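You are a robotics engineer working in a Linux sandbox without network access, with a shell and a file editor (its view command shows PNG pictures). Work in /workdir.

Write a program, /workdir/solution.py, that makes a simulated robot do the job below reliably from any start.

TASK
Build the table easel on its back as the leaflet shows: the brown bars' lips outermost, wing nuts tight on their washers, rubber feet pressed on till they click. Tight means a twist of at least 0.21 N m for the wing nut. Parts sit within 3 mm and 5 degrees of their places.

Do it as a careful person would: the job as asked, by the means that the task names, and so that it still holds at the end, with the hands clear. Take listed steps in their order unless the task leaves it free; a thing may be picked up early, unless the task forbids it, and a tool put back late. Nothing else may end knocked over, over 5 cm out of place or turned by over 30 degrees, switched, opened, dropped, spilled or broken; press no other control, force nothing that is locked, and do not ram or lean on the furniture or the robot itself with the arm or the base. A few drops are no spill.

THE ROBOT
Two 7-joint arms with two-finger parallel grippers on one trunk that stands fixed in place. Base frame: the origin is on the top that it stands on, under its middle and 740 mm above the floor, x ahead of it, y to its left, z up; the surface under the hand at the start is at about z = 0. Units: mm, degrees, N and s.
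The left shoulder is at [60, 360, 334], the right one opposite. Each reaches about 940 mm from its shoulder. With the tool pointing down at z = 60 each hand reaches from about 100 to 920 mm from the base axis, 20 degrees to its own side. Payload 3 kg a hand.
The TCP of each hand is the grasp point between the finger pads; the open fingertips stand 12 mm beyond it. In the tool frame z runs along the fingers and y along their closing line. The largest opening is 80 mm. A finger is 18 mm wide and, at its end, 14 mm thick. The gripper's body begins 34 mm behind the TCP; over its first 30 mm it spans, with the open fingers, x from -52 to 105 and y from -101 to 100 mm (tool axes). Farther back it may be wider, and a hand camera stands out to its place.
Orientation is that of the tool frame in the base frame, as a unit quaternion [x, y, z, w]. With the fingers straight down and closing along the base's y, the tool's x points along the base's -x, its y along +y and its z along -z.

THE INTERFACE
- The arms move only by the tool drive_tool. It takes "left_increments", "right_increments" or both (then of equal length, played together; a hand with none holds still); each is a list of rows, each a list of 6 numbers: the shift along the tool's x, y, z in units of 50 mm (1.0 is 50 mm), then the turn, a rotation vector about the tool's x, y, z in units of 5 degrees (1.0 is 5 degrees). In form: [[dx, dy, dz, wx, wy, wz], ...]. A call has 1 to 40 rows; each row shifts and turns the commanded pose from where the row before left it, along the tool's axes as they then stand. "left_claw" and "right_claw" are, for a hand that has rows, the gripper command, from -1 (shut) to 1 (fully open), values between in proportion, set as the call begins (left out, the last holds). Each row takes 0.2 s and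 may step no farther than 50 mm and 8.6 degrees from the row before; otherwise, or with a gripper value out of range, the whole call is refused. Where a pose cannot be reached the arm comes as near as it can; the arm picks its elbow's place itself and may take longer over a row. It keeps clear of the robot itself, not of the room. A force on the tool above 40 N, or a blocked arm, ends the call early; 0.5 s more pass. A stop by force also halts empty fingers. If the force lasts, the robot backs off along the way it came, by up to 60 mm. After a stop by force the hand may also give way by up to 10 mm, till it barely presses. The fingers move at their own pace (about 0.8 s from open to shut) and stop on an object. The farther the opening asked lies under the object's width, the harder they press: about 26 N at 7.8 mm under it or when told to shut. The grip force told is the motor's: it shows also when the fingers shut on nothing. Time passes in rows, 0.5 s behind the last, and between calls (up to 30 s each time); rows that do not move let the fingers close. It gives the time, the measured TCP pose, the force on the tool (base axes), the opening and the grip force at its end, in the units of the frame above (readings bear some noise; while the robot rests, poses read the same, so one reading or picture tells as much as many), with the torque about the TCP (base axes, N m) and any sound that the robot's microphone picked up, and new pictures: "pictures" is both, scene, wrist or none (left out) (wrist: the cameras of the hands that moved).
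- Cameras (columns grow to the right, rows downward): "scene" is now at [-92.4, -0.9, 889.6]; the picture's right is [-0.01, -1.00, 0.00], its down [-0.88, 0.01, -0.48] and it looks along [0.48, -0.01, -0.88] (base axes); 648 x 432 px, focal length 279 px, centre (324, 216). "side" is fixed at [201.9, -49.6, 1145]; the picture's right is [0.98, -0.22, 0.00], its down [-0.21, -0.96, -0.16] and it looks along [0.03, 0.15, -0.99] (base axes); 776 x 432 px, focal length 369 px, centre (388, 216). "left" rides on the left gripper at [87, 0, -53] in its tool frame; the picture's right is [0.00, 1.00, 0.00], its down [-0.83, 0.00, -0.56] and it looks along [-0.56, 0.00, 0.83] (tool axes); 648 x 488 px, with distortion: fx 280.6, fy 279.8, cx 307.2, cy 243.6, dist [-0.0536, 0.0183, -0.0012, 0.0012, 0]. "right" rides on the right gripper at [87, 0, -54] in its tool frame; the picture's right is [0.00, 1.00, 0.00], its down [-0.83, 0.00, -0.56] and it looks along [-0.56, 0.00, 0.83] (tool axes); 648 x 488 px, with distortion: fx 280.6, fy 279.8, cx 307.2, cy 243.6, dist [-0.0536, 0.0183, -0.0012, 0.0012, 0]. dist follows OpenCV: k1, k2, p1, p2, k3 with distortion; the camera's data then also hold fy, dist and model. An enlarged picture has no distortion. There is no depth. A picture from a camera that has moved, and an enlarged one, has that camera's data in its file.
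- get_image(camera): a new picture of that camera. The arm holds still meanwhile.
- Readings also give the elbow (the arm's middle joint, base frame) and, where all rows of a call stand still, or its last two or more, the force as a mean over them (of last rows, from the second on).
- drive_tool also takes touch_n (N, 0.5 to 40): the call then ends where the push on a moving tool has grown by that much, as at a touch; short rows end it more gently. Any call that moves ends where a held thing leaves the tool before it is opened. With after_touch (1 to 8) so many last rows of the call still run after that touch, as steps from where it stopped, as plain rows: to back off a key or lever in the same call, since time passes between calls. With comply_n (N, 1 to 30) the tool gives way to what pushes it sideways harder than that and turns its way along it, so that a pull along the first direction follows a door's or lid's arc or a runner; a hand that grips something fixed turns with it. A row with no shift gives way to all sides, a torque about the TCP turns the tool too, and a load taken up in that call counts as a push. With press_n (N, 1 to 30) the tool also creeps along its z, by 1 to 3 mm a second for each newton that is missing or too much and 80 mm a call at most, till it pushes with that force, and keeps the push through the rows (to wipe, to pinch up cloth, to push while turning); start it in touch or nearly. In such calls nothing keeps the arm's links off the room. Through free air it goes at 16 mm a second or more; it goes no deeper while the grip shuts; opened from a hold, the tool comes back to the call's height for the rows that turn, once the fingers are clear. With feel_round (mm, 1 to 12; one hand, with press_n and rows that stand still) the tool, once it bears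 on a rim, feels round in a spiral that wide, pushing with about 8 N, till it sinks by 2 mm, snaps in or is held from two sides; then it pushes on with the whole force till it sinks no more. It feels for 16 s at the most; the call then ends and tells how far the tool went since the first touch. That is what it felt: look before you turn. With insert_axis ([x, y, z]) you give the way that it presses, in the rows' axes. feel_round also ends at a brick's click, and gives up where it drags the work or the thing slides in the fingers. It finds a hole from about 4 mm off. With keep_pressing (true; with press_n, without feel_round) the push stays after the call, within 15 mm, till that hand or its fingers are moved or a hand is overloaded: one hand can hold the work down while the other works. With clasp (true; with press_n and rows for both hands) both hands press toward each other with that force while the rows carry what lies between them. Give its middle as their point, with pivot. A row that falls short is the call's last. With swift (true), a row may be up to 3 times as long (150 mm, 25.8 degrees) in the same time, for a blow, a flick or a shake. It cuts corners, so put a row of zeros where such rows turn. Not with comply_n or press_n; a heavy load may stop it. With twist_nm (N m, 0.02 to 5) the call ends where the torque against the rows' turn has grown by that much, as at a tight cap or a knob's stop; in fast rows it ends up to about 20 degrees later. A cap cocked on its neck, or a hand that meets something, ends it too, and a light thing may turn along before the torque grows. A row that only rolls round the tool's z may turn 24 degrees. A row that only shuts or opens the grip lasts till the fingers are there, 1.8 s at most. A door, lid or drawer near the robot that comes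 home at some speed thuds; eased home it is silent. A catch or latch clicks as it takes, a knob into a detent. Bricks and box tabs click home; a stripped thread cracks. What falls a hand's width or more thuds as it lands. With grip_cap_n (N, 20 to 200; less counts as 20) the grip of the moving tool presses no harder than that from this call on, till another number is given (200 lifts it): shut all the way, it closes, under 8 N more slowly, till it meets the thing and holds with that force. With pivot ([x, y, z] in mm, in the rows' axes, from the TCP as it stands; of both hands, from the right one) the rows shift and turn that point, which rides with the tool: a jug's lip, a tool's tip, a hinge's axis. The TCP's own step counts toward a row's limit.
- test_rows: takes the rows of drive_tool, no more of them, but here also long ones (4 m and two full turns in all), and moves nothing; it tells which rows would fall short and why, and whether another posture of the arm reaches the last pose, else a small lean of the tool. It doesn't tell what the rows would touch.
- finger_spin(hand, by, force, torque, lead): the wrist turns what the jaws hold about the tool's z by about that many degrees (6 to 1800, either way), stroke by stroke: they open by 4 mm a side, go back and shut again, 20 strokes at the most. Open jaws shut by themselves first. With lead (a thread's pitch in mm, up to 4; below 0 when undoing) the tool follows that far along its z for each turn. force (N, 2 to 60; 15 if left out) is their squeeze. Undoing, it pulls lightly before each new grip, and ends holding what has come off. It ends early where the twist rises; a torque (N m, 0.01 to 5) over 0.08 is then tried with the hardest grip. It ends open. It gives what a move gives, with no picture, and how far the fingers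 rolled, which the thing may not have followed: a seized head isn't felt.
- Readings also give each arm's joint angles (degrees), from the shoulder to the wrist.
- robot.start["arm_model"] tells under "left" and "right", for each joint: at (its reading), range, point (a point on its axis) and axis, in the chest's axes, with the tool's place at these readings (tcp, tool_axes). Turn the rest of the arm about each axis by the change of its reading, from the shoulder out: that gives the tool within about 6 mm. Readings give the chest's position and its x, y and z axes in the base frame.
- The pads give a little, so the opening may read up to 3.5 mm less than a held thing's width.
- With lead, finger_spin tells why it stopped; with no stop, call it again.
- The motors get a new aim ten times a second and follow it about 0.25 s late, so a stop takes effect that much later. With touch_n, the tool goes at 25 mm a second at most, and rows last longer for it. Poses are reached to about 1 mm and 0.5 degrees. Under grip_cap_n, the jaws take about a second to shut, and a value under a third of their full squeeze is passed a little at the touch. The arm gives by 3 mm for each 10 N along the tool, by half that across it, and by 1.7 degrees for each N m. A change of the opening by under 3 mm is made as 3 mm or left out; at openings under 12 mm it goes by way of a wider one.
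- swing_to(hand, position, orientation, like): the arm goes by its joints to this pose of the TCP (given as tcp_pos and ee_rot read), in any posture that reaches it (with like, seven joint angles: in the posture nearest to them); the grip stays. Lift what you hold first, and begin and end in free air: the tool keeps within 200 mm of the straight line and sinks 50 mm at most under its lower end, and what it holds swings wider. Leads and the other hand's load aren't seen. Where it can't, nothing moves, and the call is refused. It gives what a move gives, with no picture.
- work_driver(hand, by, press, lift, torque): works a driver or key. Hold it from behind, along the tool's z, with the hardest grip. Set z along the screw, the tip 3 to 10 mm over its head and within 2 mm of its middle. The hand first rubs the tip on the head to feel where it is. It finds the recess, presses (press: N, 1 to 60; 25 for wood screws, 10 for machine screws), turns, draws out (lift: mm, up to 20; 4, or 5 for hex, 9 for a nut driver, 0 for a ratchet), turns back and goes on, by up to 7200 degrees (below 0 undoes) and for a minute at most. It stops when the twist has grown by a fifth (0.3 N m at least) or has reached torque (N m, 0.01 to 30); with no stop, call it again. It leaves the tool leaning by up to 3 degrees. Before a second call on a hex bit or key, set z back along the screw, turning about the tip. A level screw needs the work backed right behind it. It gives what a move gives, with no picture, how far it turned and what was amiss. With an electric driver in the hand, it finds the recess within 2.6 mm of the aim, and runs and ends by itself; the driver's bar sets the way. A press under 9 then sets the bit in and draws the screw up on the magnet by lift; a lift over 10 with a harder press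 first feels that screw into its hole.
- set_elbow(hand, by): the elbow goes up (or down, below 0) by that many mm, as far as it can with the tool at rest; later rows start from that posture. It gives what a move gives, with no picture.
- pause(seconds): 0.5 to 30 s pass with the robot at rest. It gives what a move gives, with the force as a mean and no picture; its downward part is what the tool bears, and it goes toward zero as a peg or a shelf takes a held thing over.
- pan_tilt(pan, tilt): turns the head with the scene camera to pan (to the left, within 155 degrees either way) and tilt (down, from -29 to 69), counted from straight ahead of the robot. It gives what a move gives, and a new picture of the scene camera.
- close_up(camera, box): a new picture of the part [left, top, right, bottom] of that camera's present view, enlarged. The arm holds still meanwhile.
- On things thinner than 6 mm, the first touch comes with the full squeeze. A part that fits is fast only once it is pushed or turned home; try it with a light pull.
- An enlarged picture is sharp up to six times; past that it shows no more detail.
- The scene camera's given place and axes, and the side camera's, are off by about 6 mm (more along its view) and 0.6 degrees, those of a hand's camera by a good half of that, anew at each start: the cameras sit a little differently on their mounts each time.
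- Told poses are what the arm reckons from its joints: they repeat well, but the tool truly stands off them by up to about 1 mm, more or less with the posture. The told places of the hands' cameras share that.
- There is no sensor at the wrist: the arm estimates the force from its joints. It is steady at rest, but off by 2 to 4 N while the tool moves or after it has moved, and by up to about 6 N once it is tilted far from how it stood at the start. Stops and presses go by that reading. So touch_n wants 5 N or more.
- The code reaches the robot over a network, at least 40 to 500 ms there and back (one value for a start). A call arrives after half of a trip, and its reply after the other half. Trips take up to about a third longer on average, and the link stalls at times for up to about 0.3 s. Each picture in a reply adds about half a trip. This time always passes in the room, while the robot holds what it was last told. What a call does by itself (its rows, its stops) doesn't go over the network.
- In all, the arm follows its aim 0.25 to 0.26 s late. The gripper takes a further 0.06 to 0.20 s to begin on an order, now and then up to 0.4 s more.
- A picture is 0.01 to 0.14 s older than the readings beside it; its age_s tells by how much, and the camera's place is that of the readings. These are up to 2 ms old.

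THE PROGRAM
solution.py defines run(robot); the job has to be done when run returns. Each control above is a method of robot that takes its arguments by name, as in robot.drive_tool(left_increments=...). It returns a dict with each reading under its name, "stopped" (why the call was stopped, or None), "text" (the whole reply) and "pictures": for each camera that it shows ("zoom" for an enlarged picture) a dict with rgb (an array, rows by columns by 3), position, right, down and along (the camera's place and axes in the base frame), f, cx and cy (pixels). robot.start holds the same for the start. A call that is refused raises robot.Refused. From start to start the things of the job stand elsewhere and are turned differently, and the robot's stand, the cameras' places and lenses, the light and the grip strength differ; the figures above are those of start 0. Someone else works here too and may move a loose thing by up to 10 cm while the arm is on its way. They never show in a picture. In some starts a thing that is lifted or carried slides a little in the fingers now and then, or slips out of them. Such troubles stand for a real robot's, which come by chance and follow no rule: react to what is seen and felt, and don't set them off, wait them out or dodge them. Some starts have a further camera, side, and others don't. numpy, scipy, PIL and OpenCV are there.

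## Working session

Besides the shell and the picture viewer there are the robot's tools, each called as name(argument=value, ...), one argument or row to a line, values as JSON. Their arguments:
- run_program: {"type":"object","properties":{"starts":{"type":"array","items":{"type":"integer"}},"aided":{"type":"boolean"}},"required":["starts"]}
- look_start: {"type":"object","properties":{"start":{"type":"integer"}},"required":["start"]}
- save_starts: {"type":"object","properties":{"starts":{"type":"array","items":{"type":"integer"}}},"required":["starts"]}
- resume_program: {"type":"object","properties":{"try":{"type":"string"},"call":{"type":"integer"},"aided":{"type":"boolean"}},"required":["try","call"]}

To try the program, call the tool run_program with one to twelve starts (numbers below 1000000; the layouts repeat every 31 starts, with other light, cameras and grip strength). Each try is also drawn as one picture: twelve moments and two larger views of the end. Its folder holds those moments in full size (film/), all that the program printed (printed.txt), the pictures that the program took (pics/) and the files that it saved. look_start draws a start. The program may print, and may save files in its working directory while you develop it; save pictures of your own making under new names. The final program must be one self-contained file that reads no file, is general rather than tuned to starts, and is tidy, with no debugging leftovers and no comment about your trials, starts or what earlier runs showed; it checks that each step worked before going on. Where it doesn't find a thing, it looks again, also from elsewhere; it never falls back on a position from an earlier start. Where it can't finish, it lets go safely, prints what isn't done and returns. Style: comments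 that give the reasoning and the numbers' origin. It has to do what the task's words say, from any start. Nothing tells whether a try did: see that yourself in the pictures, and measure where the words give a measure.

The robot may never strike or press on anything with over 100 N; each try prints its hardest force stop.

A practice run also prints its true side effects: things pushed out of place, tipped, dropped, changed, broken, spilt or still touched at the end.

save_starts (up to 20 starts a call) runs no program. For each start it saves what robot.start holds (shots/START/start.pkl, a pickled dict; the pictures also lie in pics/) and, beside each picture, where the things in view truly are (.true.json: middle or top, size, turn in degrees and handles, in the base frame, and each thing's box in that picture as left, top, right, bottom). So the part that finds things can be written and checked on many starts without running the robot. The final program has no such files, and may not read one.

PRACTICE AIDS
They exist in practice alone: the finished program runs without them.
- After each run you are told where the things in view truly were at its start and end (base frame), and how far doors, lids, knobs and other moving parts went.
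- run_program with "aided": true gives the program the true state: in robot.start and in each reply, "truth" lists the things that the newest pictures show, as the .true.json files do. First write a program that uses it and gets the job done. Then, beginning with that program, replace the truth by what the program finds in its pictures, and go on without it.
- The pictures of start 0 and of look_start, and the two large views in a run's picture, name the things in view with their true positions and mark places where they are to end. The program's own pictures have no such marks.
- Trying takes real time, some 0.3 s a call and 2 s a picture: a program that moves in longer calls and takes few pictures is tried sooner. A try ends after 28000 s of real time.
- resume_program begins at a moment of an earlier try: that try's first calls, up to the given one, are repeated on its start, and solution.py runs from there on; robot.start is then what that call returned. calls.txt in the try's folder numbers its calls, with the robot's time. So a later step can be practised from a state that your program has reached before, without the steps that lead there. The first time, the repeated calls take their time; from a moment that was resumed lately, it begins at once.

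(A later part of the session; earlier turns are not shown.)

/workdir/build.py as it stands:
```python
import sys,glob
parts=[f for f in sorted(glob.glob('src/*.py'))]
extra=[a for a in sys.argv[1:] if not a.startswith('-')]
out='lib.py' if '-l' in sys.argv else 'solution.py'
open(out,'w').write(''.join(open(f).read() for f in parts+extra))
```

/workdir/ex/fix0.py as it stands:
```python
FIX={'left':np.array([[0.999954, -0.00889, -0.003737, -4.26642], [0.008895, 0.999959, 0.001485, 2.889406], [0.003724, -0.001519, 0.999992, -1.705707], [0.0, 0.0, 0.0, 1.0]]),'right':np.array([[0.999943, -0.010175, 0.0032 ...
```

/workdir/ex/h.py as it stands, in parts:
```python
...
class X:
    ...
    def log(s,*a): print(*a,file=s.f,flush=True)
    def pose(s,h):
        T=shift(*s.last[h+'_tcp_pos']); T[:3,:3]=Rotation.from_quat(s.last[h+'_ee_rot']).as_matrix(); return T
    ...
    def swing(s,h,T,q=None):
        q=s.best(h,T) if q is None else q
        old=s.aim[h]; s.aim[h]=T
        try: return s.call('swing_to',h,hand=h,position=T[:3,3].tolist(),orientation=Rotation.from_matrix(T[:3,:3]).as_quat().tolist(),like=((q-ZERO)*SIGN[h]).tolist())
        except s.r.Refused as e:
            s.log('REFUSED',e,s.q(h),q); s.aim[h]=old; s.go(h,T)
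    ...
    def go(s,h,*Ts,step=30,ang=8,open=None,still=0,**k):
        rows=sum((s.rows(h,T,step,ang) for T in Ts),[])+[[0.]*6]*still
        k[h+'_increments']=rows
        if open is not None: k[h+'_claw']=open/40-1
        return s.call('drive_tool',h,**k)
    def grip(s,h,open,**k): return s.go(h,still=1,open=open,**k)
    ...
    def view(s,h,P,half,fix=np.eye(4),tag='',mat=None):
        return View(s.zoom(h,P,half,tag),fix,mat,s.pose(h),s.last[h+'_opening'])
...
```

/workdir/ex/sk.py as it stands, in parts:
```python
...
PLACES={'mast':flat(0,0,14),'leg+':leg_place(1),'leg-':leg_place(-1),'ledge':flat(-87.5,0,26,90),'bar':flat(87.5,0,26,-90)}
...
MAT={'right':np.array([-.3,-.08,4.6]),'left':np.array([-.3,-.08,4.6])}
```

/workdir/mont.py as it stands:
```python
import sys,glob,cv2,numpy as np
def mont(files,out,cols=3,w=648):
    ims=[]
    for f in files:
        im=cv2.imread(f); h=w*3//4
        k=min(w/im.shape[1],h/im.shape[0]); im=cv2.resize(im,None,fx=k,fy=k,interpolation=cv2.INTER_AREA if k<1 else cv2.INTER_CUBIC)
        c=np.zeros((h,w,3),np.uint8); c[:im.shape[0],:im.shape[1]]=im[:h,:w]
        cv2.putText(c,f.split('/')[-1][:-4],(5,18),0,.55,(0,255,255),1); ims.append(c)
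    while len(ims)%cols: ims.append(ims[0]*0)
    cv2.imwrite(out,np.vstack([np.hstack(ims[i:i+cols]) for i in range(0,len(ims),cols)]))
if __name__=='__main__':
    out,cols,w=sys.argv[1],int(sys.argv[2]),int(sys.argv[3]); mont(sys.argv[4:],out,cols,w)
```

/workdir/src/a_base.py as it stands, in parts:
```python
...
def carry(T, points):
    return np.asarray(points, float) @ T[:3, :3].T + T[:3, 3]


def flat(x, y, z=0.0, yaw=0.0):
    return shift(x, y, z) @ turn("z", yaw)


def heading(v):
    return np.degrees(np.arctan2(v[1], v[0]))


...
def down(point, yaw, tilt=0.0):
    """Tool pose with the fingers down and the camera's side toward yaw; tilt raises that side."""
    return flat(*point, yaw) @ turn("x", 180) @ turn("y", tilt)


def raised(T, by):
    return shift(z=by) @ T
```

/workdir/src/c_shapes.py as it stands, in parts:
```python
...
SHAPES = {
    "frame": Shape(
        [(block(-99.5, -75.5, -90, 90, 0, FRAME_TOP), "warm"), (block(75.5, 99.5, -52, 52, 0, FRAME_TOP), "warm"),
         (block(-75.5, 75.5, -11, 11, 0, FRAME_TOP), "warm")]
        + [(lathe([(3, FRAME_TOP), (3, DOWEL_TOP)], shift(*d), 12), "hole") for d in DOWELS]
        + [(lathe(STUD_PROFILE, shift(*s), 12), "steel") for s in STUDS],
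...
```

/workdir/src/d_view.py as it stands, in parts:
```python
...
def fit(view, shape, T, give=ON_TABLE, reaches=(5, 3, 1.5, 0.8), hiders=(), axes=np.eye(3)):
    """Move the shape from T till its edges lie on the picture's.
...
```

View /workdir/pics/a.png

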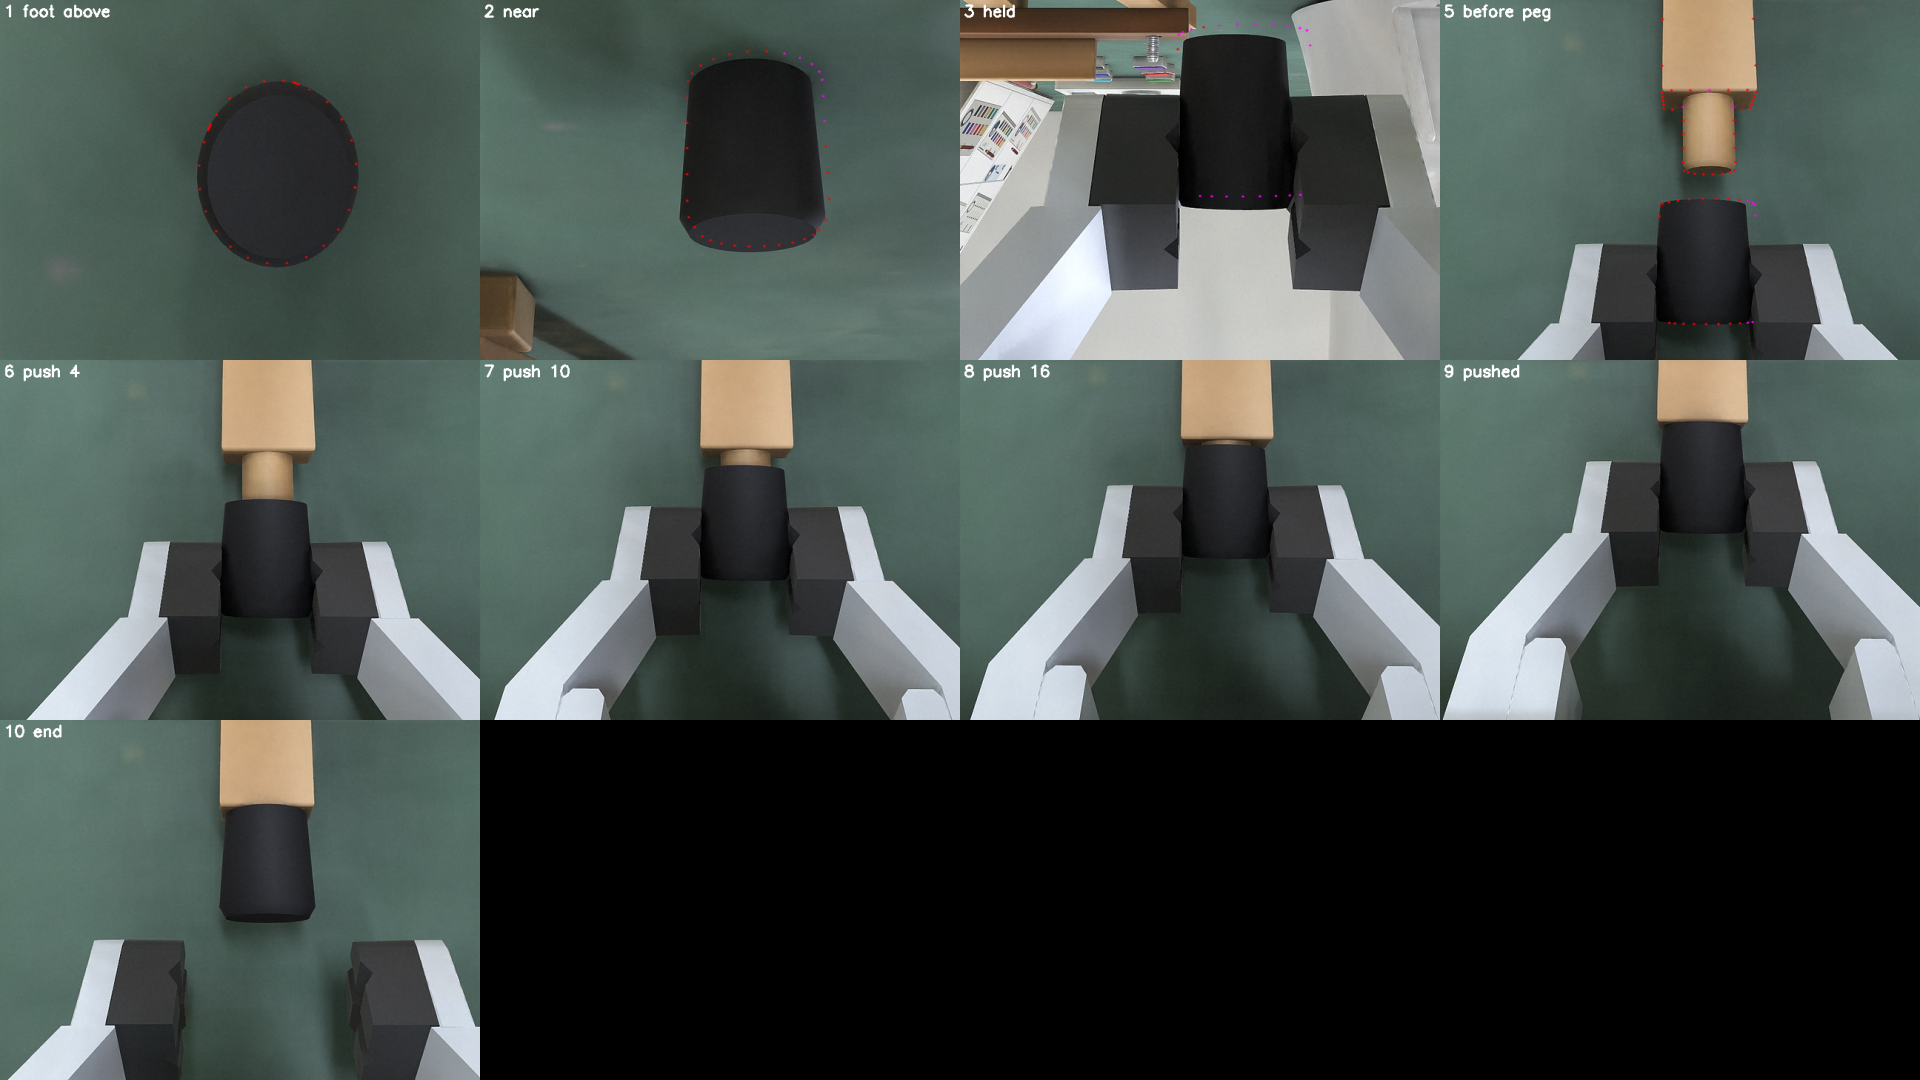

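```bash
cd /workdir
cat ex/p3.py ex/p4.py; tail -22 runs/018_start0/log.txt | cut -c1-200; tail -25 runs/018_start0/calls.txt | cut -c1-120; head -3 runs/018_start0/calls.txt | cut -c1-200;  tail -5 runs/017_start0/calls.txt | cut -c1-120; tail -12 runs/017_start0/log.txt | cut -c1-200
```

```text
def main(x):
    F=flat(290.6,129.2,0,-91); h='right'
    x.up(h,60); v=x.view(h,(290,50,0),300); MAT[h]=v.mat; x.log(v.mat)
    studs=carry(F,np.c_[STUDS,[50]*4])
    for i,(w,off) in enumerate((((242,-142,17),(0,0)),((242,-194,17),(0,0)),((242,-246,17),(1.5,0)),((242,-298,17),(0,2.5)))):
        tool=small(x,h,'washer',shift(*w),180,down((0,0,9),0),studs[[2,3,0,1][i]],180,off)
        if tool[2,3]-x.pose(h)[2,3]<3:
            x.go(h,still=3,press_n=8,feel_round=5); x.log('depth',tool[2,3]-x.pose(h)[2,3]); x.aim[h]=x.pose(h)
            x.view(h,carry(x.pose(h),(0,0,8)),32,FIX[h],'felt',mat=MAT[h])
        x.grip(h,26); x.up(h,60)
    tool=small(x,h,'nut',flat(379,-18,0,-94),176,down((0,0,16),-90),studs[2],180)
def roll(x,h,by,dz=0,step=20,**k):
    r=x.go(h,x.aim[h]@shift(z=dz/2)@turn('z',by/2),x.aim[h]@shift(z=dz)@turn('z',by),ang=step,**k)
    x.log('   yaw',heading(x.pose(h)[:,0]).round(1))
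    if r['stopped']: x.aim[h]=x.pose(h)
def main(x):
    F=flat(290.3,129.2,0,-91); h='right'; MAT[h]=np.array([-.21,-.09,4.53])
    studs=carry(F,np.c_[STUDS,[50]*4]); x.up(h,30)
    tool=small(x,h,'nut',flat(379,-18,0,-94),86,down((0,0,14),180),studs[2],10)
    if tool[2,3]-x.pose(h)[2,3]<3:
        x.go(h,still=3,press_n=8,feel_round=4); x.log('depth',tool[2,3]-x.pose(h)[2,3]); x.aim[h]=x.pose(h)
    c=x.pose(h)[:2,3]; z0=x.pose(h)[2,3]; z=z0; yaw=10; nz=z0-14
    def look():
        v=x.view(h,carry(x.pose(h),(0,0,8)),32,FIX[h],'nut',mat=MAT[h])
        T,s=max((fit(v,SHAPES['nut'],down((*c,nz),heading(x.pose(h)[:,0])+a)@turn('x',180),give=np.array([.3,2,3,0,0,20.]),reaches=(3,2,1,.6),axes=x.pose(h)[:3,:3]) for a in (0,20)),key=lambda r:r[1]); x.pics[-1]['items']=[('nut',T)]
        x.log('nut z',T[:3,3],wrap(heading(T[:,0])-heading(x.pose(h)[:,0])),s); return T[2,3]
    for i in range(15):
        if nz<41.2:
            x.go(h,down((*c,z-6),yaw),step=2)
            for a in range(15,181,15):
                x.go(h,down((*c,z-6),yaw-a),still=3); x.log('stroke',i,a)
        else:
            x.go(h,down((*c,z-1),yaw),down((*c,z-1.4),yaw-90),down((*c,z-1.8),yaw-180),ang=22.6); x.log('stroke',i)
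        nz=look(); z=nz+14.5
        if abs(x.last[h+'_wrist_torque'][2])>.45 or (nz<40.5 and i>9): break
        x.grip(h,17); x.go(h,down((*c,80),yaw-180),down((*c,80),yaw-90),down((*c,80),yaw),down((*c,z),yaw),ang=22.6); x.grip(h,0)
    x.call('pause',h,seconds=1)
stroke 12 45
93 391.3 drive_tool r [327.1  42.9  55.5] err [ 0.5   1.4   6.09  0.46 -0.09  0.82] F [-1.4 -3.2 15.1] M [0.02 0.01 0.53] open 11.2 25.7  
stroke 12 60
94 393.0 drive_tool r [328.3  44.1  55.4] err [ 1.7   2.6   5.99  0.64 -0.27  0.58] F [ 3.1 -0.1 12.8] M [ 0.11 -0.05  0.1 ] open 11.2 25.9  
stroke 12 75
95 394.7 drive_tool r [328.6  43.8  55.4] err [ 2.    2.3   5.99  0.54 -0.6   0.46] F [ 2.   0.7 14.4] M [-0.1  -0.15  0.35] open 11.2 25.6  
stroke 12 90
96 396.4 drive_tool r [327.7  43.7  55.3] err [ 1.1   2.2   5.89  0.71 -0.44  0.7 ] F [ 0.5  0.4 13.6] M [ 0.1  -0.1   0.17] open 11.2 26.0  
stroke 12 105
97 398.1 drive_tool r [327.8  43.4  55.3] err [ 1.2   1.9   5.89  0.65 -0.53  0.94] F [ 1.   0.2 13.2] M [ 0.06 -0.19  0.43] open 11.6 26.1  
stroke 12 120
98 399.8 drive_tool r [327.2  43.3  55.1] err [ 0.6   1.8   5.69  0.31 -0.35  0.69] F [-0.3 -0.2 15.7] M [ 0.07 -0.28  0.35] open 11.6 25.8  
stroke 12 135
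99 401.6 drive_tool r [327.2  43.5  55. ] err [ 0.6   2.    5.59  0.52 -0.42  1.33] F [ 1.7  0.2 13.7] M [0.21 0.07 0.45] open 12.2 25.9  
stroke 12 150
100 403.3 drive_tool r [327.1  43.6  54.7] err [ 0.5   2.1   5.29  0.41 -0.26  1.35] F [-2.   0.5 13.7] M [-0.29  0.03  0.74] open 14.0 26.5  
stroke 12 165
101 405.0 drive_tool r [326.1  43.4  54.5] err [-0.5   1.9   5.09  0.6  -0.29  1.71] F [-2.4 -0.1 11.3] M [-0.09  0.02  0.68] open 15.6 26.0  
stroke 12 180
102 zoom 17 nut
nut z [326.49  42.02  39.71] 30.34882313293832 0.4136775906940903
103 407.0 pause r [325.9  43.4  54.4] err [-0.7   1.9   4.99  0.59 -0.18  1.36] F [-3.  -0.1 11.2] M [-0.11  0.04  0.53] open 15.6 25.6  
237 368.6 s drive_tool
238 370.3 s drive_tool
239 372.1 s drive_tool
240 373.8 s drive_tool
241 375.5 s drive_tool
242 377.2 s drive_tool
243 377.4 s close_up
244 379.1 s drive_tool
245 382.0 s drive_tool
246 383.1 s drive_tool
247 384.5 s drive_tool
248 386.1 s drive_tool
249 387.9 s drive_tool
250 389.6 s drive_tool
251 391.3 s drive_tool
252 393.0 s drive_tool
253 394.7 s drive_tool
254 396.4 s drive_tool
255 398.1 s drive_tool
256 399.8 s drive_tool
257 401.6 s drive_tool
258 403.3 s drive_tool
259 405.0 s drive_tool
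260 405.2 s close_up
261 407.0 s pause
1 1.5 s drive_tool
2 4.0 s swing_to
3 5.1 s drive_tool
183 280.8 s drive_tool
184 281.9 s drive_tool
185 283.3 s drive_tool
186 283.5 s close_up
187 285.4 s pause
22 276.1 drive_tool r [327.4  41.6  58.1] err [ 0.9  -0.1   1.    0.26 -0.32  0.33] F [ 2.1 -2.1  3.7] M [-0.03 -0.12 -0.02] open 12.2 26.1  
stroke 1
23 zoom 6 nut
nut z [326.61  41.01  45.17] 0.40267510356633807 0.7596207944313658
24 278.1 drive_tool r [327.3  41.5  58.1] err [ 0.8  -0.2   1.    0.25 -0.21  0.21] F [ 0.5 -0.6 -1.5] M [-0.01 -0.1   0.01] open 17.2 0.1  
25 280.8 drive_tool r [326.7  42.   57.3] err [ 0.2   0.3  -0.8   0.36 -0.2   0.44] F [ 0.8 -0.4 -0.9] M [-0.09 -0.14 -0.21] open 17.2 0.0  
26 281.9 drive_tool r [326.7  42.   57.4] err [ 0.2   0.3  -0.7   0.36 -0.2   0.33] F [ 1.  -0.6 -0.8] M [-0.06 -0.14 -0.26] open 12.4 25.6  
27 283.3 drive_tool r [326.6  41.9  57.3] err [  0.1    0.2    1.2   -0.27  -0.49 149.27] F [-0.8 -2.  -0.5] M [ 0.03 -0.11  0.07] open 12.4 26.1 STOP stopped in row 4 (right hand): the torque grew by
stroke 2
28 zoom 7 nut
nut z [326.8   42.5   44.47] -6.317814606056032 0.46905686337094027
29 285.4 pause r [326.6  41.9  57.3] err [ 0.    0.    0.    0.    0.   -0.13] F [-1.1 -1.8 -1.1] M [ 0.03 -0.09  0.08] open 12.4 26.4  
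```

```bash
cd /workdir && cat > ex/p6.py <<'E'
def main(x):
    F=flat(290.3,129.2,0,-91); h='right'; MAT[h]=MAT['left']=np.array([-.21,-.09,4.53])
    L=F@PLACES['leg+']; yaw=heading(L[:,0])
    x.swing('left',down(carry(L,(-126,0,120)),yaw+180)); x.grip('left',30)
    x.go('left',down(carry(L,(-126,0,12)),yaw+180),step=10,touch_n=10); x.grip('left',0)
    c=x.pose(h)[:2,3]; z=x.pose(h)[2,3]; yaw=10; x.aim[h]=x.pose(h)
    def look():
        v=x.view(h,carry(x.pose(h),(0,0,8)),32,FIX[h],'nut',mat=MAT[h])
    for rep in range(3):
        for a in range(15,181,15):
            x.go(h,down((*c,z-1.5),yaw-a),still=3); x.log('stroke',rep,a,np.array(x.last['left_force']),np.array(x.last['left_wrist_torque']))
            if x.last['right_opening']>12.7: look()
            if x.last['stopped']: break
        x.grip(h,22); look(); x.go(h,raised(x.aim[h],26)); look()
        v=x.view(h,(*c,50),32,FIX[h],'nut',mat=MAT[h])
        T,s=max((fit(v,SHAPES['nut'],flat(*c,39.6,a),give=np.array([2,2,1,0,0,20.]),reaches=(3,2,1,.6)) for a in range(0,180,15)),key=lambda r:r[1]); x.pics[-1]['items']=[('nut',T)]
        x.log('nut',T[:3,3],heading(T[:,0]),s)
        now=heading(x.aim[h][:,0]); back=(heading(T[:,0])-now-90)%180+90; yaw=now+back
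        x.go(h,down((*c,80),now+back/2),down((*c,80),yaw),ang=22.6); x.grip(h,17); z=54.5; x.go(h,down((*c,z),yaw),step=5,touch_n=8); x.grip(h,0)
E
python3 build.py ex/h.py ex/fix0.py ex/sk.py ex/p6.py
```

```text
(no output)
```

resume_program(
  try="018_start0",
  call=247,
)

```text
start 0: the program ran to its end; ended at 493 s after 81 calls; force stops 0; side effects: te leg1 is still touched; picture: runs/021_start0/film.png
truly, at the start (base frame, mm): easel back frame middle [207.0, 146.0, 25.0], turned -34.0 degrees; easel leg middle [370.0, 345.0, 6.0], turned -11.0 degrees; easel leg middle [354.0, 415.0, 6.0], turned 3.0 degrees; easel mast middle [413.0, 478.0, 6.0], turned -170.0 degrees; canvas ledge middle [419.0, -198.0, 16.0], turned -93.0 degrees; top clamp bar middle [482.0, -211.0, 12.0], turned -108.0 degrees; wing nut middle [512.0, -343.0, 9.0], turned -103.0 degrees; wing nut middle [450.0, -319.0, 9.0], turned -179.0 degrees; wing nut middle [207.0, -368.0, 9.0], turned 138.0 degrees; rubber foot middle [102.0, -181.0, 10.0], turned 97.0 degrees; rubber foot middle [187.0, -60.0, 10.0], turned 169.0 degrees; easel leaflet middle [582.0, 74.0, 133.0], turned -91.0 degrees; fittings board middle [290.0, -220.0, 9.0], turned -90.0 degrees
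truly, at the end (base frame, mm): easel back frame middle [296.0, 137.0, 25.0], turned -90.0 degrees; easel leg middle [234.0, 163.0, 20.0], turned 120.0 degrees; easel leg middle [357.0, 163.0, 20.0], turned 112.0 degrees; easel mast middle [296.0, 100.0, 20.0], turned -90.0 degrees; canvas ledge middle [295.0, 225.0, 42.0], turned 180.0 degrees; top clamp bar middle [296.0, 51.0, 38.0], turned 180.0 degrees; easel washer middle [332.0, 50.0, 39.0], turned 89.0 degrees; easel washer middle [258.0, 50.0, 39.0], turned 86.0 degrees; wing nut middle [333.0, 50.0, 48.0], turned 0.0 degrees; wing nut middle [512.0, -343.0, 9.0], turned -103.0 degrees; wing nut middle [450.0, -319.0, 9.0], turned -179.0 degrees; rubber foot middle [102.0, -181.0, 10.0], turned 97.0 degrees; rubber foot middle [187.0, -60.0, 10.0], turned 169.0 degrees; easel leaflet middle [586.0, 74.0, 133.0], turned -90.0 degrees; fittings board middle [290.0, -220.0, 9.0], turned -90.0 degrees; black paint pan middle [303.0, 609.0, 6.0], turned -92.0 degrees
```

```bash
cd /workdir && cat runs/021_start0/log.txt | cut -c1-210
```

```text
1 386.7 swing_to l [375.7 250.4 133.9] err [ 0.53 -0.47 -0.1  -0.16  0.02  0.02] F [ 0.5 -0.7  0.5] M [0.19 0.18 0.12] open 31.2 0.1  
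2 387.6 drive_tool l [375.6 250.4 134.2] err [ 0.43 -0.47  0.2  -0.16  0.02  0.02] F [ 0.5 -0.3  0.5] M [0.16 0.23 0.16] open 31.2 0.1  
3 392.6 drive_tool l [375.4 250.3  26. ] err [ 0.23 -0.57  0.   -0.16  0.02  0.02] F [-0.2 -1.2  2.6] M [ 0.32  0.16 -0.02] open 31.2 0.1  
4 393.9 drive_tool l [375.3 250.4  26. ] err [ 0.13 -0.47  0.   -0.16  0.02  0.02] F [ 0.  -0.4  1.8] M [0.49 0.1  0.01] open 17.4 26.6  
5 395.6 drive_tool r [327.1  42.4  55.4] err [ 0.1   0.1   1.3   0.23 -0.01  0.19] F [-2.6 -3.4 19.4] M [-0.18  0.24  0.03] open 10.8 26.0  
stroke 0 15 [-0.7 -0.5  3.2] [0.15 0.2  0.02]
6 397.3 drive_tool r [327.3  42.7  55.3] err [ 0.3   0.4   1.2   0.   -0.    0.42] F [-2.4 -4.1 17.7] M [0.   0.04 0.16] open 11.0 26.5  
stroke 0 30 [-0.3 -0.4  3. ] [0.18 0.2  0.03]
7 399.0 drive_tool r [327.4  42.9  55.3] err [ 0.4   0.6   1.2   0.11 -0.03  0.31] F [-0.3 -4.6 16.5] M [ 0.24 -0.08  0.28] open 11.0 25.2  
stroke 0 45 [1.  0.2 1.8] [0.6  0.1  0.06]
8 400.7 drive_tool r [327.5  43.5  55.2] err [ 0.5   1.2   1.1   0.16 -0.2   0.46] F [ 1.1 -2.  15.1] M [-0.07 -0.03  0.27] open 11.2 26.1  
stroke 0 60 [-0.6  1.2  4.4] [0.16 0.27 0.03]
9 402.4 drive_tool r [327.5  43.5  55.1] err [ 0.5   1.2   1.    0.04 -0.16  0.99] F [-0.6 -2.2 15.5] M [-0.05  0.07  0.45] open 11.6 26.4  
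stroke 0 75 [ 2.2 -0.2  1.7] [0.61 0.1  0.04]
10 404.2 drive_tool r [327.6  43.5  55. ] err [ 0.6   1.2   0.9   0.26 -0.22  1.12] F [ 0.4 -2.4 18.1] M [-0.15  0.1   0.49] open 12.2 26.0  
stroke 0 90 [2.7 0.8 2.6] [0.18 0.21 0.06]
11 405.9 drive_tool r [327.3  43.2  54.6] err [0.3  0.9  0.5  0.01 0.16 1.11] F [ 0.2 -0.1 16.9] M [0.05 0.   0.66] open 14.0 26.2  
stroke 0 105 [4.3 0.3 2. ] [0.59 0.1  0.09]
12 zoom 0 nut
13 407.9 drive_tool r [327.2  43.5  53.9] err [ 0.2   1.2  -0.2  -0.12 -0.23  1.45] F [ 0.8  0.6 14.9] M [-0.02 -0.08  0.87] open 16.0 25.6  
stroke 0 120 [ 4.4 -1.4  2. ] [ 0.62 -0.01  0.04]
14 zoom 1 nut
15 410.0 drive_tool r [327.2  43.5  53.4] err [ 0.2   1.2  -0.7   0.05 -0.1   1.82] F [-0.4 -1.  15.2] M [0.04 0.   0.88] open 17.8 26.3  
stroke 0 135 [ 3.7 -2.   2.1] [ 0.25  0.16 -0.05]
16 zoom 2 nut
17 412.0 drive_tool r [327.1  43.3  53.2] err [ 0.1   1.   -0.9   0.11  0.04  1.94] F [ 0.1  0.4 10.1] M [-0.18 -0.09  0.87] open 19.2 24.9  
stroke 0 150 [ 4.3 -0.3  2.1] [ 0.49 -0.11 -0.02]
18 zoom 3 nut
19 414.0 drive_tool r [327.   43.4  52.9] err [ 0.    1.1  -1.2   0.02 -0.11  2.66] F [-2.2  0.1 12.6] M [ 0.21 -0.4   1.27] open 20.4 25.9  
stroke 0 165 [ 5.3 -1.7  2. ] [ 0.34 -0.15 -0.02]
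20 zoom 4 nut
21 416.0 drive_tool r [326.6  43.4  52.8] err [-0.4   1.1  -1.3  -0.09 -0.24  2.52] F [-1.7 -0.4 10.5] M [ 0.13 -0.05  1.35] open 22.0 26.7  
stroke 0 180 [ 4.3 -1.6  2.3] [ 0.03  0.02 -0.17]
22 zoom 5 nut
23 419.2 drive_tool r [324.5  43.6  52.6] err [-2.5   1.3  -1.5  -0.09 -0.24  4.93] F [ 0.1 -0.6 -0.3] M [-0.02  0.02  0.06] open 22.4 0.1  ["right hand out of reach, approached as far as the arm can: row 1 (ro
24 zoom 6 nut
25 420.4 drive_tool r [326.1  41.8  73.8] err [-0.9  -0.5  -6.3  -0.09 -0.24  5.06] F [ 0.7 -0.7 -1.1] M [-0.01  0.01 -0.1 ] open 22.4 0.2  
26 zoom 7 nut
27 zoom 8 nut
nut [327.11  42.55  39.74] 58.91434683567755 0.6256881362094071
28 424.2 drive_tool r [326.4  41.4  73.5] err [-0.6  -0.9  -6.5  -0.03 -0.41  5.51] F [ 0.1 -0.3 -1.4] M [ 0.04  0.06 -0.07] open 22.4 0.0  
29 425.1 drive_tool r [326.5  41.7  73.6] err [-0.5  -0.6  -6.4  -0.03 -0.41  5.19] F [ 1.1 -0.6 -1.6] M [ 0.    0.07 -0.06] open 17.4 0.1  
30 427.2 drive_tool r [326.4  42.   51.7] err [-0.6  -0.3  -2.8  -0.09 -0.31  5.19] F [ 1.5 -0.1 -1.9] M [-0.11  0.   -0.01] open 17.4 0.0 STOP stopped in row 6 (right hand): the force on the tool changed by as
31 428.4 drive_tool r [326.4  42.1  52. ] err [-0.6  -0.2  -2.5  -0.09 -0.31  5.25] F [-0.4 -0.8 -0.6] M [-0.1  0.   0. ] open 12.6 26.0  
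32 430.1 drive_tool r [326.9  42.5  52.4] err [-0.1   0.2  -0.6   0.21 -0.53  5.12] F [-0.6  1.4  3.4] M [-0.14 -0.09  0.02] open 12.0 25.7  
stroke 1 15 [-0.1 -0.7  2.6] [-0.23  0.24 -0.13]
33 431.8 drive_tool r [327.1  42.7  52.6] err [ 0.1   0.4  -0.4   0.06 -0.22  5.53] F [-1.2 -0.3  3. ] M [ 0.07 -0.23  0.23] open 11.8 26.6  
stroke 1 30 [ 0.  -1.6  3.3] [-0.18  0.23 -0.16]
34 433.5 drive_tool r [325.7  42.8  52.5] err [-1.3   0.5  -0.5  -0.1  -0.13  6.71] F [-1.8  0.6  4.7] M [-0.26  0.08  0.86] open 17.0 26.0  
stroke 1 45 [ 3.4 -1.   1. ] [-0.1   0.02 -0.37]
35 zoom 9 nut
36 435.5 drive_tool r [324.7  43.4  52.1] err [-2.3   1.1  -0.9  -0.11  0.    7.74] F [-3.6  0.1  2.8] M [ 0.22 -0.05  1.4 ] open 21.8 25.3  
stroke 1 60 [ 5.5 -1.5  1.1] [ 0.24 -0.08 -0.24]
37 zoom 10 nut
38 437.5 drive_tool r [324.1  43.8  52.2] err [-2.9   1.5  -0.8  -0.13 -0.1   7.95] F [-7.  -0.5  4.3] M [ 0.26 -0.38  1.74] open 23.4 25.5  
stroke 1 75 [ 6.7 -2.7  1.6] [ 0.5   0.21 -0.27]
39 zoom 11 nut
40 439.5 drive_tool r [324.3  43.7  52.1] err [-2.7   1.4  -0.9   0.03  0.11  8.83] F [-6.4  2.4  4.3] M [ 0.01 -0.11  1.64] open 24.4 25.8  
stroke 1 90 [ 5.9 -3.6  0.3] [ 0.1   0.32 -0.51]
41 zoom 12 nut
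42 441.6 drive_tool r [327.2  42.3  51.5] err [ 0.2   0.   -1.5  -0.32  0.13  5.23] F [3.1 2.2 1.2] M [-0.31  0.43 -0.06] open 19.8 25.9  
stroke 1 105 [-0.8 -3.5  2.6] [ 0.    0.19 -0.21]
43 zoom 13 nut
44 443.6 drive_tool r [327.1  41.2  51.2] err [ 0.1  -1.1  -1.8  -0.18  0.37  5.29] F [-0.6 -3.9  4. ] M [-0.22  0.22  0.05] open 19.8 26.3  
stroke 1 120 [-0.8 -0.4  1.2] [ 0.31  0.21 -0.3 ]
45 zoom 14 nut
46 445.6 drive_tool r [327.2  39.4  51.5] err [ 0.2  -2.9  -1.5  -0.43  0.19  5.3 ] F [ 1.6 -6.4  3.1] M [-0.13  0.29  0.34] open 21.0 26.0  
stroke 1 135 [0.9 4.4 0.9] [ 0.26  0.19 -0.28]
47 zoom 15 nut
48 447.6 drive_tool r [326.3  37.7  51.4] err [-0.7  -4.6  -1.6  -0.4   0.57  5.22] F [ -2.5 -12.2   6.8] M [-0.31  0.22  0.34] open 21.2 25.7  
stroke 1 150 [2.  8.8 1.9] [ 0.37  0.17 -0.38]
49 zoom 16 nut
50 449.6 drive_tool r [325.4  36.3  51.5] err [-1.6  -6.   -1.5  -0.46  0.23  5.21] F [ -5.7 -18.6   7.9] M [-0.18  0.04  0.33] open 10.0 26.3  
stroke 1 165 [ 3.3 14.2  2.4] [ 0.02 -0.03 -0.19]
51 451.2 drive_tool r [325.9  34.6  52.2] err [-1.1  -7.7  -0.8  -0.47  0.13  4.68] F [-1.3 -4.5  2.8] M [-0.19 -0.01  0.13] open 0.0 18.3 STOP stopped in row 3 (right hand): the held thing left the tool; the c
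stroke 1 180 [ 2.1  1.5 -0.2] [ 0.8   0.2  -0.07]
52 452.3 drive_tool r [326.4  33.6  51.5] err [-0.6  -8.7  -1.5  -0.47  0.13  4.84] F [ 1.2 -7.  -1. ] M [-0.14 -0.07  0.11] open 21.2 0.1  
53 zoom 17 nut
54 453.5 drive_tool r [325.2  35.4  77.5] err [-1.8  -6.9  -1.5  -0.47  0.13  4.68] F [-0.5  0.  -1.8] M [-0.08 -0.09  0.11] open 22.0 0.1  
55 zoom 18 nut
56 zoom 19 nut
nut [327.5   42.65  39.73] 129.65800419630955 0.29382841700892626
57 458.7 drive_tool r [326.6  36.   79. ] err [-0.4  -6.3  -1.   -0.37  0.3   4.95] F [ 1.3 -1.2 -1.5] M [ 0.17  0.09 -0.05] open 22.0 0.1  
58 459.8 drive_tool r [325.4  35.9  79. ] err [-1.6  -6.4  -1.   -0.62  0.04  4.8 ] F [ 0.9 -1.  -0.7] M [ 0.13  0.08 -0.01] open 17.0 0.0  
59 461.3 drive_tool r [325.6  35.8  69.3] err [-1.4  -6.5  14.8  -0.62  0.04  4.8 ] F [ 0.8 -0.1 -0.2] M [-0.13 -0.17  0.06] open 17.0 0.1 STOP stopped in row 4 (right hand): the force on the tool changed by as
60 462.4 drive_tool r [325.6  35.8  69.3] err [-1.4  -6.5  14.8  -0.62  0.04  4.8 ] F [ 0.9  0.3 -1.4] M [-0.14 -0.16  0.06] open 0.0 19.9  
61 464.1 drive_tool r [325.7  35.9  68.3] err [-1.3  -6.4  15.3  -0.61  0.12  4.67] F [ 1.5 -0.2 -1. ] M [-0.12  0.09 -0.03] open 0.0 20.2  
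stroke 2 15 [-1.1 -0.4  0.1] [ 0.17  0.03 -0.17]
62 465.8 drive_tool r [325.8  35.5  68.1] err [-1.2  -6.8  15.1  -0.59  0.19  4.72] F [-0.9  0.1 -1.7] M [-0.24 -0.1  -0.1 ] open 0.0 20.5  
stroke 2 30 [-2.1 -1.6  0.8] [ 0.05  0.01 -0.18]
63 467.5 drive_tool r [325.9  35.5  68.1] err [-1.1  -6.8  15.1  -0.47  0.35  4.69] F [ 0.  -0.2 -0.5] M [-0.06 -0.17  0.  ] open 0.0 20.2  
stroke 2 45 [-1.3 -0.8  0.2] [ 0.24  0.09 -0.15]
64 469.2 drive_tool r [325.4  35.6  67.6] err [-1.6  -6.7  14.6  -0.54  0.18  4.82] F [ 0.4 -0.4 -1.4] M [ 0.01 -0.01 -0.03] open 0.0 20.1  
stroke 2 60 [-1.4 -1.   1.3] [ 0.08  0.07 -0.13]
65 471.0 drive_tool r [325.6  35.3  67.5] err [-1.4  -7.   14.5  -0.62  0.45  4.83] F [-1.7 -3.5 -0.9] M [-0.1   0.13 -0.03] open 0.0 20.1  
stroke 2 75 [ 0.4  2.1 -0.5] [ 0.54 -0.19  0.03]
66 472.7 drive_tool r [324.5  34.4  67.3] err [-2.5  -7.9  14.3  -0.44  0.21  4.9 ] F [-3.7 -6.1 -0.5] M [-0.06  0.1   0.15] open 0.0 20.2  
stroke 2 90 [0.1 4.  0.4] [-0.11  0.08  0.08]
67 474.4 drive_tool r [324.6  34.   67.2] err [-2.4  -8.3  14.2  -0.63  0.21  4.89] F [-3.7 -8.8 -1.3] M [-0.04 -0.09  0.2 ] open 0.0 20.0  
stroke 2 105 [3.1 6.1 0.1] [ 0.2  -0.04  0.23]
68 476.1 drive_tool r [324.4  34.1  67.2] err [-2.6  -8.2  14.2  -0.82  0.16  4.71] F [-3.9 -7.9 -1. ] M [-0.1  -0.17  0.17] open 0.0 20.2  
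stroke 2 120 [ 3.3  5.3 -0.6] [ 0.11 -0.03  0.45]
69 477.8 drive_tool r [324.2  34.5  67.3] err [-2.8  -7.8  14.3  -0.56  0.37  4.77] F [-3.3 -4.4 -2.1] M [-0.3  -0.02  0.  ] open 0.0 20.1  
stroke 2 135 [3.9 4.6 0. ] [0.11 0.14 0.49]
70 479.5 drive_tool r [324.1  35.   67.5] err [-2.9  -7.3  14.5  -0.75  0.37  4.94] F [-3.  -2.5 -2.6] M [-0.19  0.07 -0.2 ] open 0.0 20.4  
stroke 2 150 [3.1 2.8 0. ] [0.04 0.2  0.42]
71 481.2 drive_tool r [324.4  35.3  67.8] err [-2.6  -7.   14.8  -0.59  0.43  4.85] F [-2.3 -1.7 -0.6] M [-0.21 -0.02  0.06] open 0.0 20.6  
stroke 2 165 [3.2 2.8 0.2] [0.06 0.13 0.52]
72 483.0 drive_tool r [324.7  35.9  68.4] err [-2.3  -6.4  15.4  -0.32  0.4   4.7 ] F [-3.9 -1.6 -0.6] M [-0.09  0.07  0.04] open 0.0 20.3  
stroke 2 180 [3.  1.8 0.3] [0.05 0.13 0.56]
73 484.3 drive_tool r [325.6  36.   69.1] err [-1.4  -6.3  16.1  -0.31  0.15  4.55] F [ 1.5 -3.7  3.4] M [-0.05  0.06 -0.01] open 21.6 0.1  
74 zoom 20 nut
75 485.6 drive_tool r [326.   35.4  93.6] err [-1.   -6.9  14.6  -0.32  0.4   4.55] F [ 0.3  0.4 -0.8] M [-0.07  0.07 -0.02] open 22.0 0.0  
76 zoom 21 nut
77 zoom 22 nut
nut [327.8   42.78  39.58] 61.65658654745057 0.1895940601427713
78 488.2 drive_tool r [325.5  35.6  94.6] err [-1.5  -6.7  14.6  -0.49  0.37  5.09] F [ 0.4 -0.8 -1.9] M [ 0.12 -0.05  0.01] open 22.0 0.1  
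79 489.3 drive_tool r [325.6  35.6  94.6] err [-1.4  -6.7  14.6  -0.43  0.28  5.09] F [ 0.2 -1.  -1.9] M [ 0.14 -0.05  0.03] open 17.0 0.1  
80 491.2 drive_tool r [325.8  35.7  70.1] err [-1.2  -6.6  15.6  -0.43  0.28  5.09] F [-0.1 -1.  -0.6] M [-0.11 -0.04 -0.06] open 17.0 0.1  
81 492.7 drive_tool r [325.6  35.8  68.9] err [-1.4  -6.5  14.4  -0.43  0.28  5.09] F [ 0.7 -0.9 -0.3] M [-0.02  0.   -0.12] open 0.0 20.4  
```

```bash
cd /workdir
ls runs/005_start25/pics | head -40; cat ex/e3.py; python3 mont.py pics/a.png 3 640 $(ls runs/005_start25/pics/*.png | grep -v 000_ | head -6) $(ls runs/005_start11/pics/*.png | grep -v 000_| head -6)
```

```text
000_left.json
000_left.png
000_right.json
000_right.png
000_scene.json
000_scene.png
000_side.json
000_side.png
006_right.json
006_right.png
008_right.json
008_right.png
011_right.json
011_right.png
013_left.json
013_left.png
015_left.json
015_left.png
018_left.json
018_left.png
def run(robot):
    b=B(robot)
    for h in SH:
        p,R=b.pose(h); b.go(h,[min(p[0],560),p[1],400],v=False)
    # left camera looks along -y at the right hand
    al=np.array([0,-1.,0]); dn=np.array([0,0,-1.]); 
    C=np.c_[np.cross(dn,al),dn,al]; Ct=np.array([[0,1,0],[-.828,0,-.561],[-.561,0,.828]]).T
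    for sgn in (1,-1):
        C=np.c_[np.cross(sgn*dn,al),sgn*dn,al]; R=C@Ct.T; R=Rot.from_matrix(R).as_matrix()
        p=np.array([380,230,330.])-R@[87,0,-53.5]
        print(sgn,p,best('left',p,R))
        if best('left',p,R) is not None: break
    swing(b,'left',[380,200,330],down(90,0)); swing(b,'left',[380,170,310],down(90,-28)); swing(b,'left',p,R)
    for yaw in (180,90):
        swing(b,'right',[380,-150,270],down(yaw))
        b.zoom('left',[380,-150,370],190)
        if yaw==90:
            b.zoom('left',[380-45,-150,285],40)
            b.drive('right',[[0]*6],claw=-1); print(b.last['right_opening'],b.last['right_gripper_force'],b.last['t'])
            b.zoom('left',[380,-150,285],40)
            b.drive('right',[[0]*6],claw=-.5); print(b.last['right_opening'],b.last['t'])
            r=robot.close_up(camera='right',box=[227,280,387,400])
            b.drive('right',[[0]*6],claw=1); print(b.last['right_opening'],b.last['t'])
            r=robot.close_up(camera='right',box=[120,290,240,380])
        else: b.zoom('left',[380,-150,285],40)
    swing(b,'right',[330,-250,200],down(180))
    for p in ([200,-330,100],[60,-230,10],[330,-250,-30],[20,0,150],[380,150,330],[900,-300,100]):
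        r=robot.test_rows(right_increments=[[float(v) for v in x] for x in b.rows('right',np.array(p),down(180))])
        print(p,{k:v for k,v in r.items() if k!='text'},r['text'])
    pickle.dump(b.pics,open('zooms.pkl','wb'))
```

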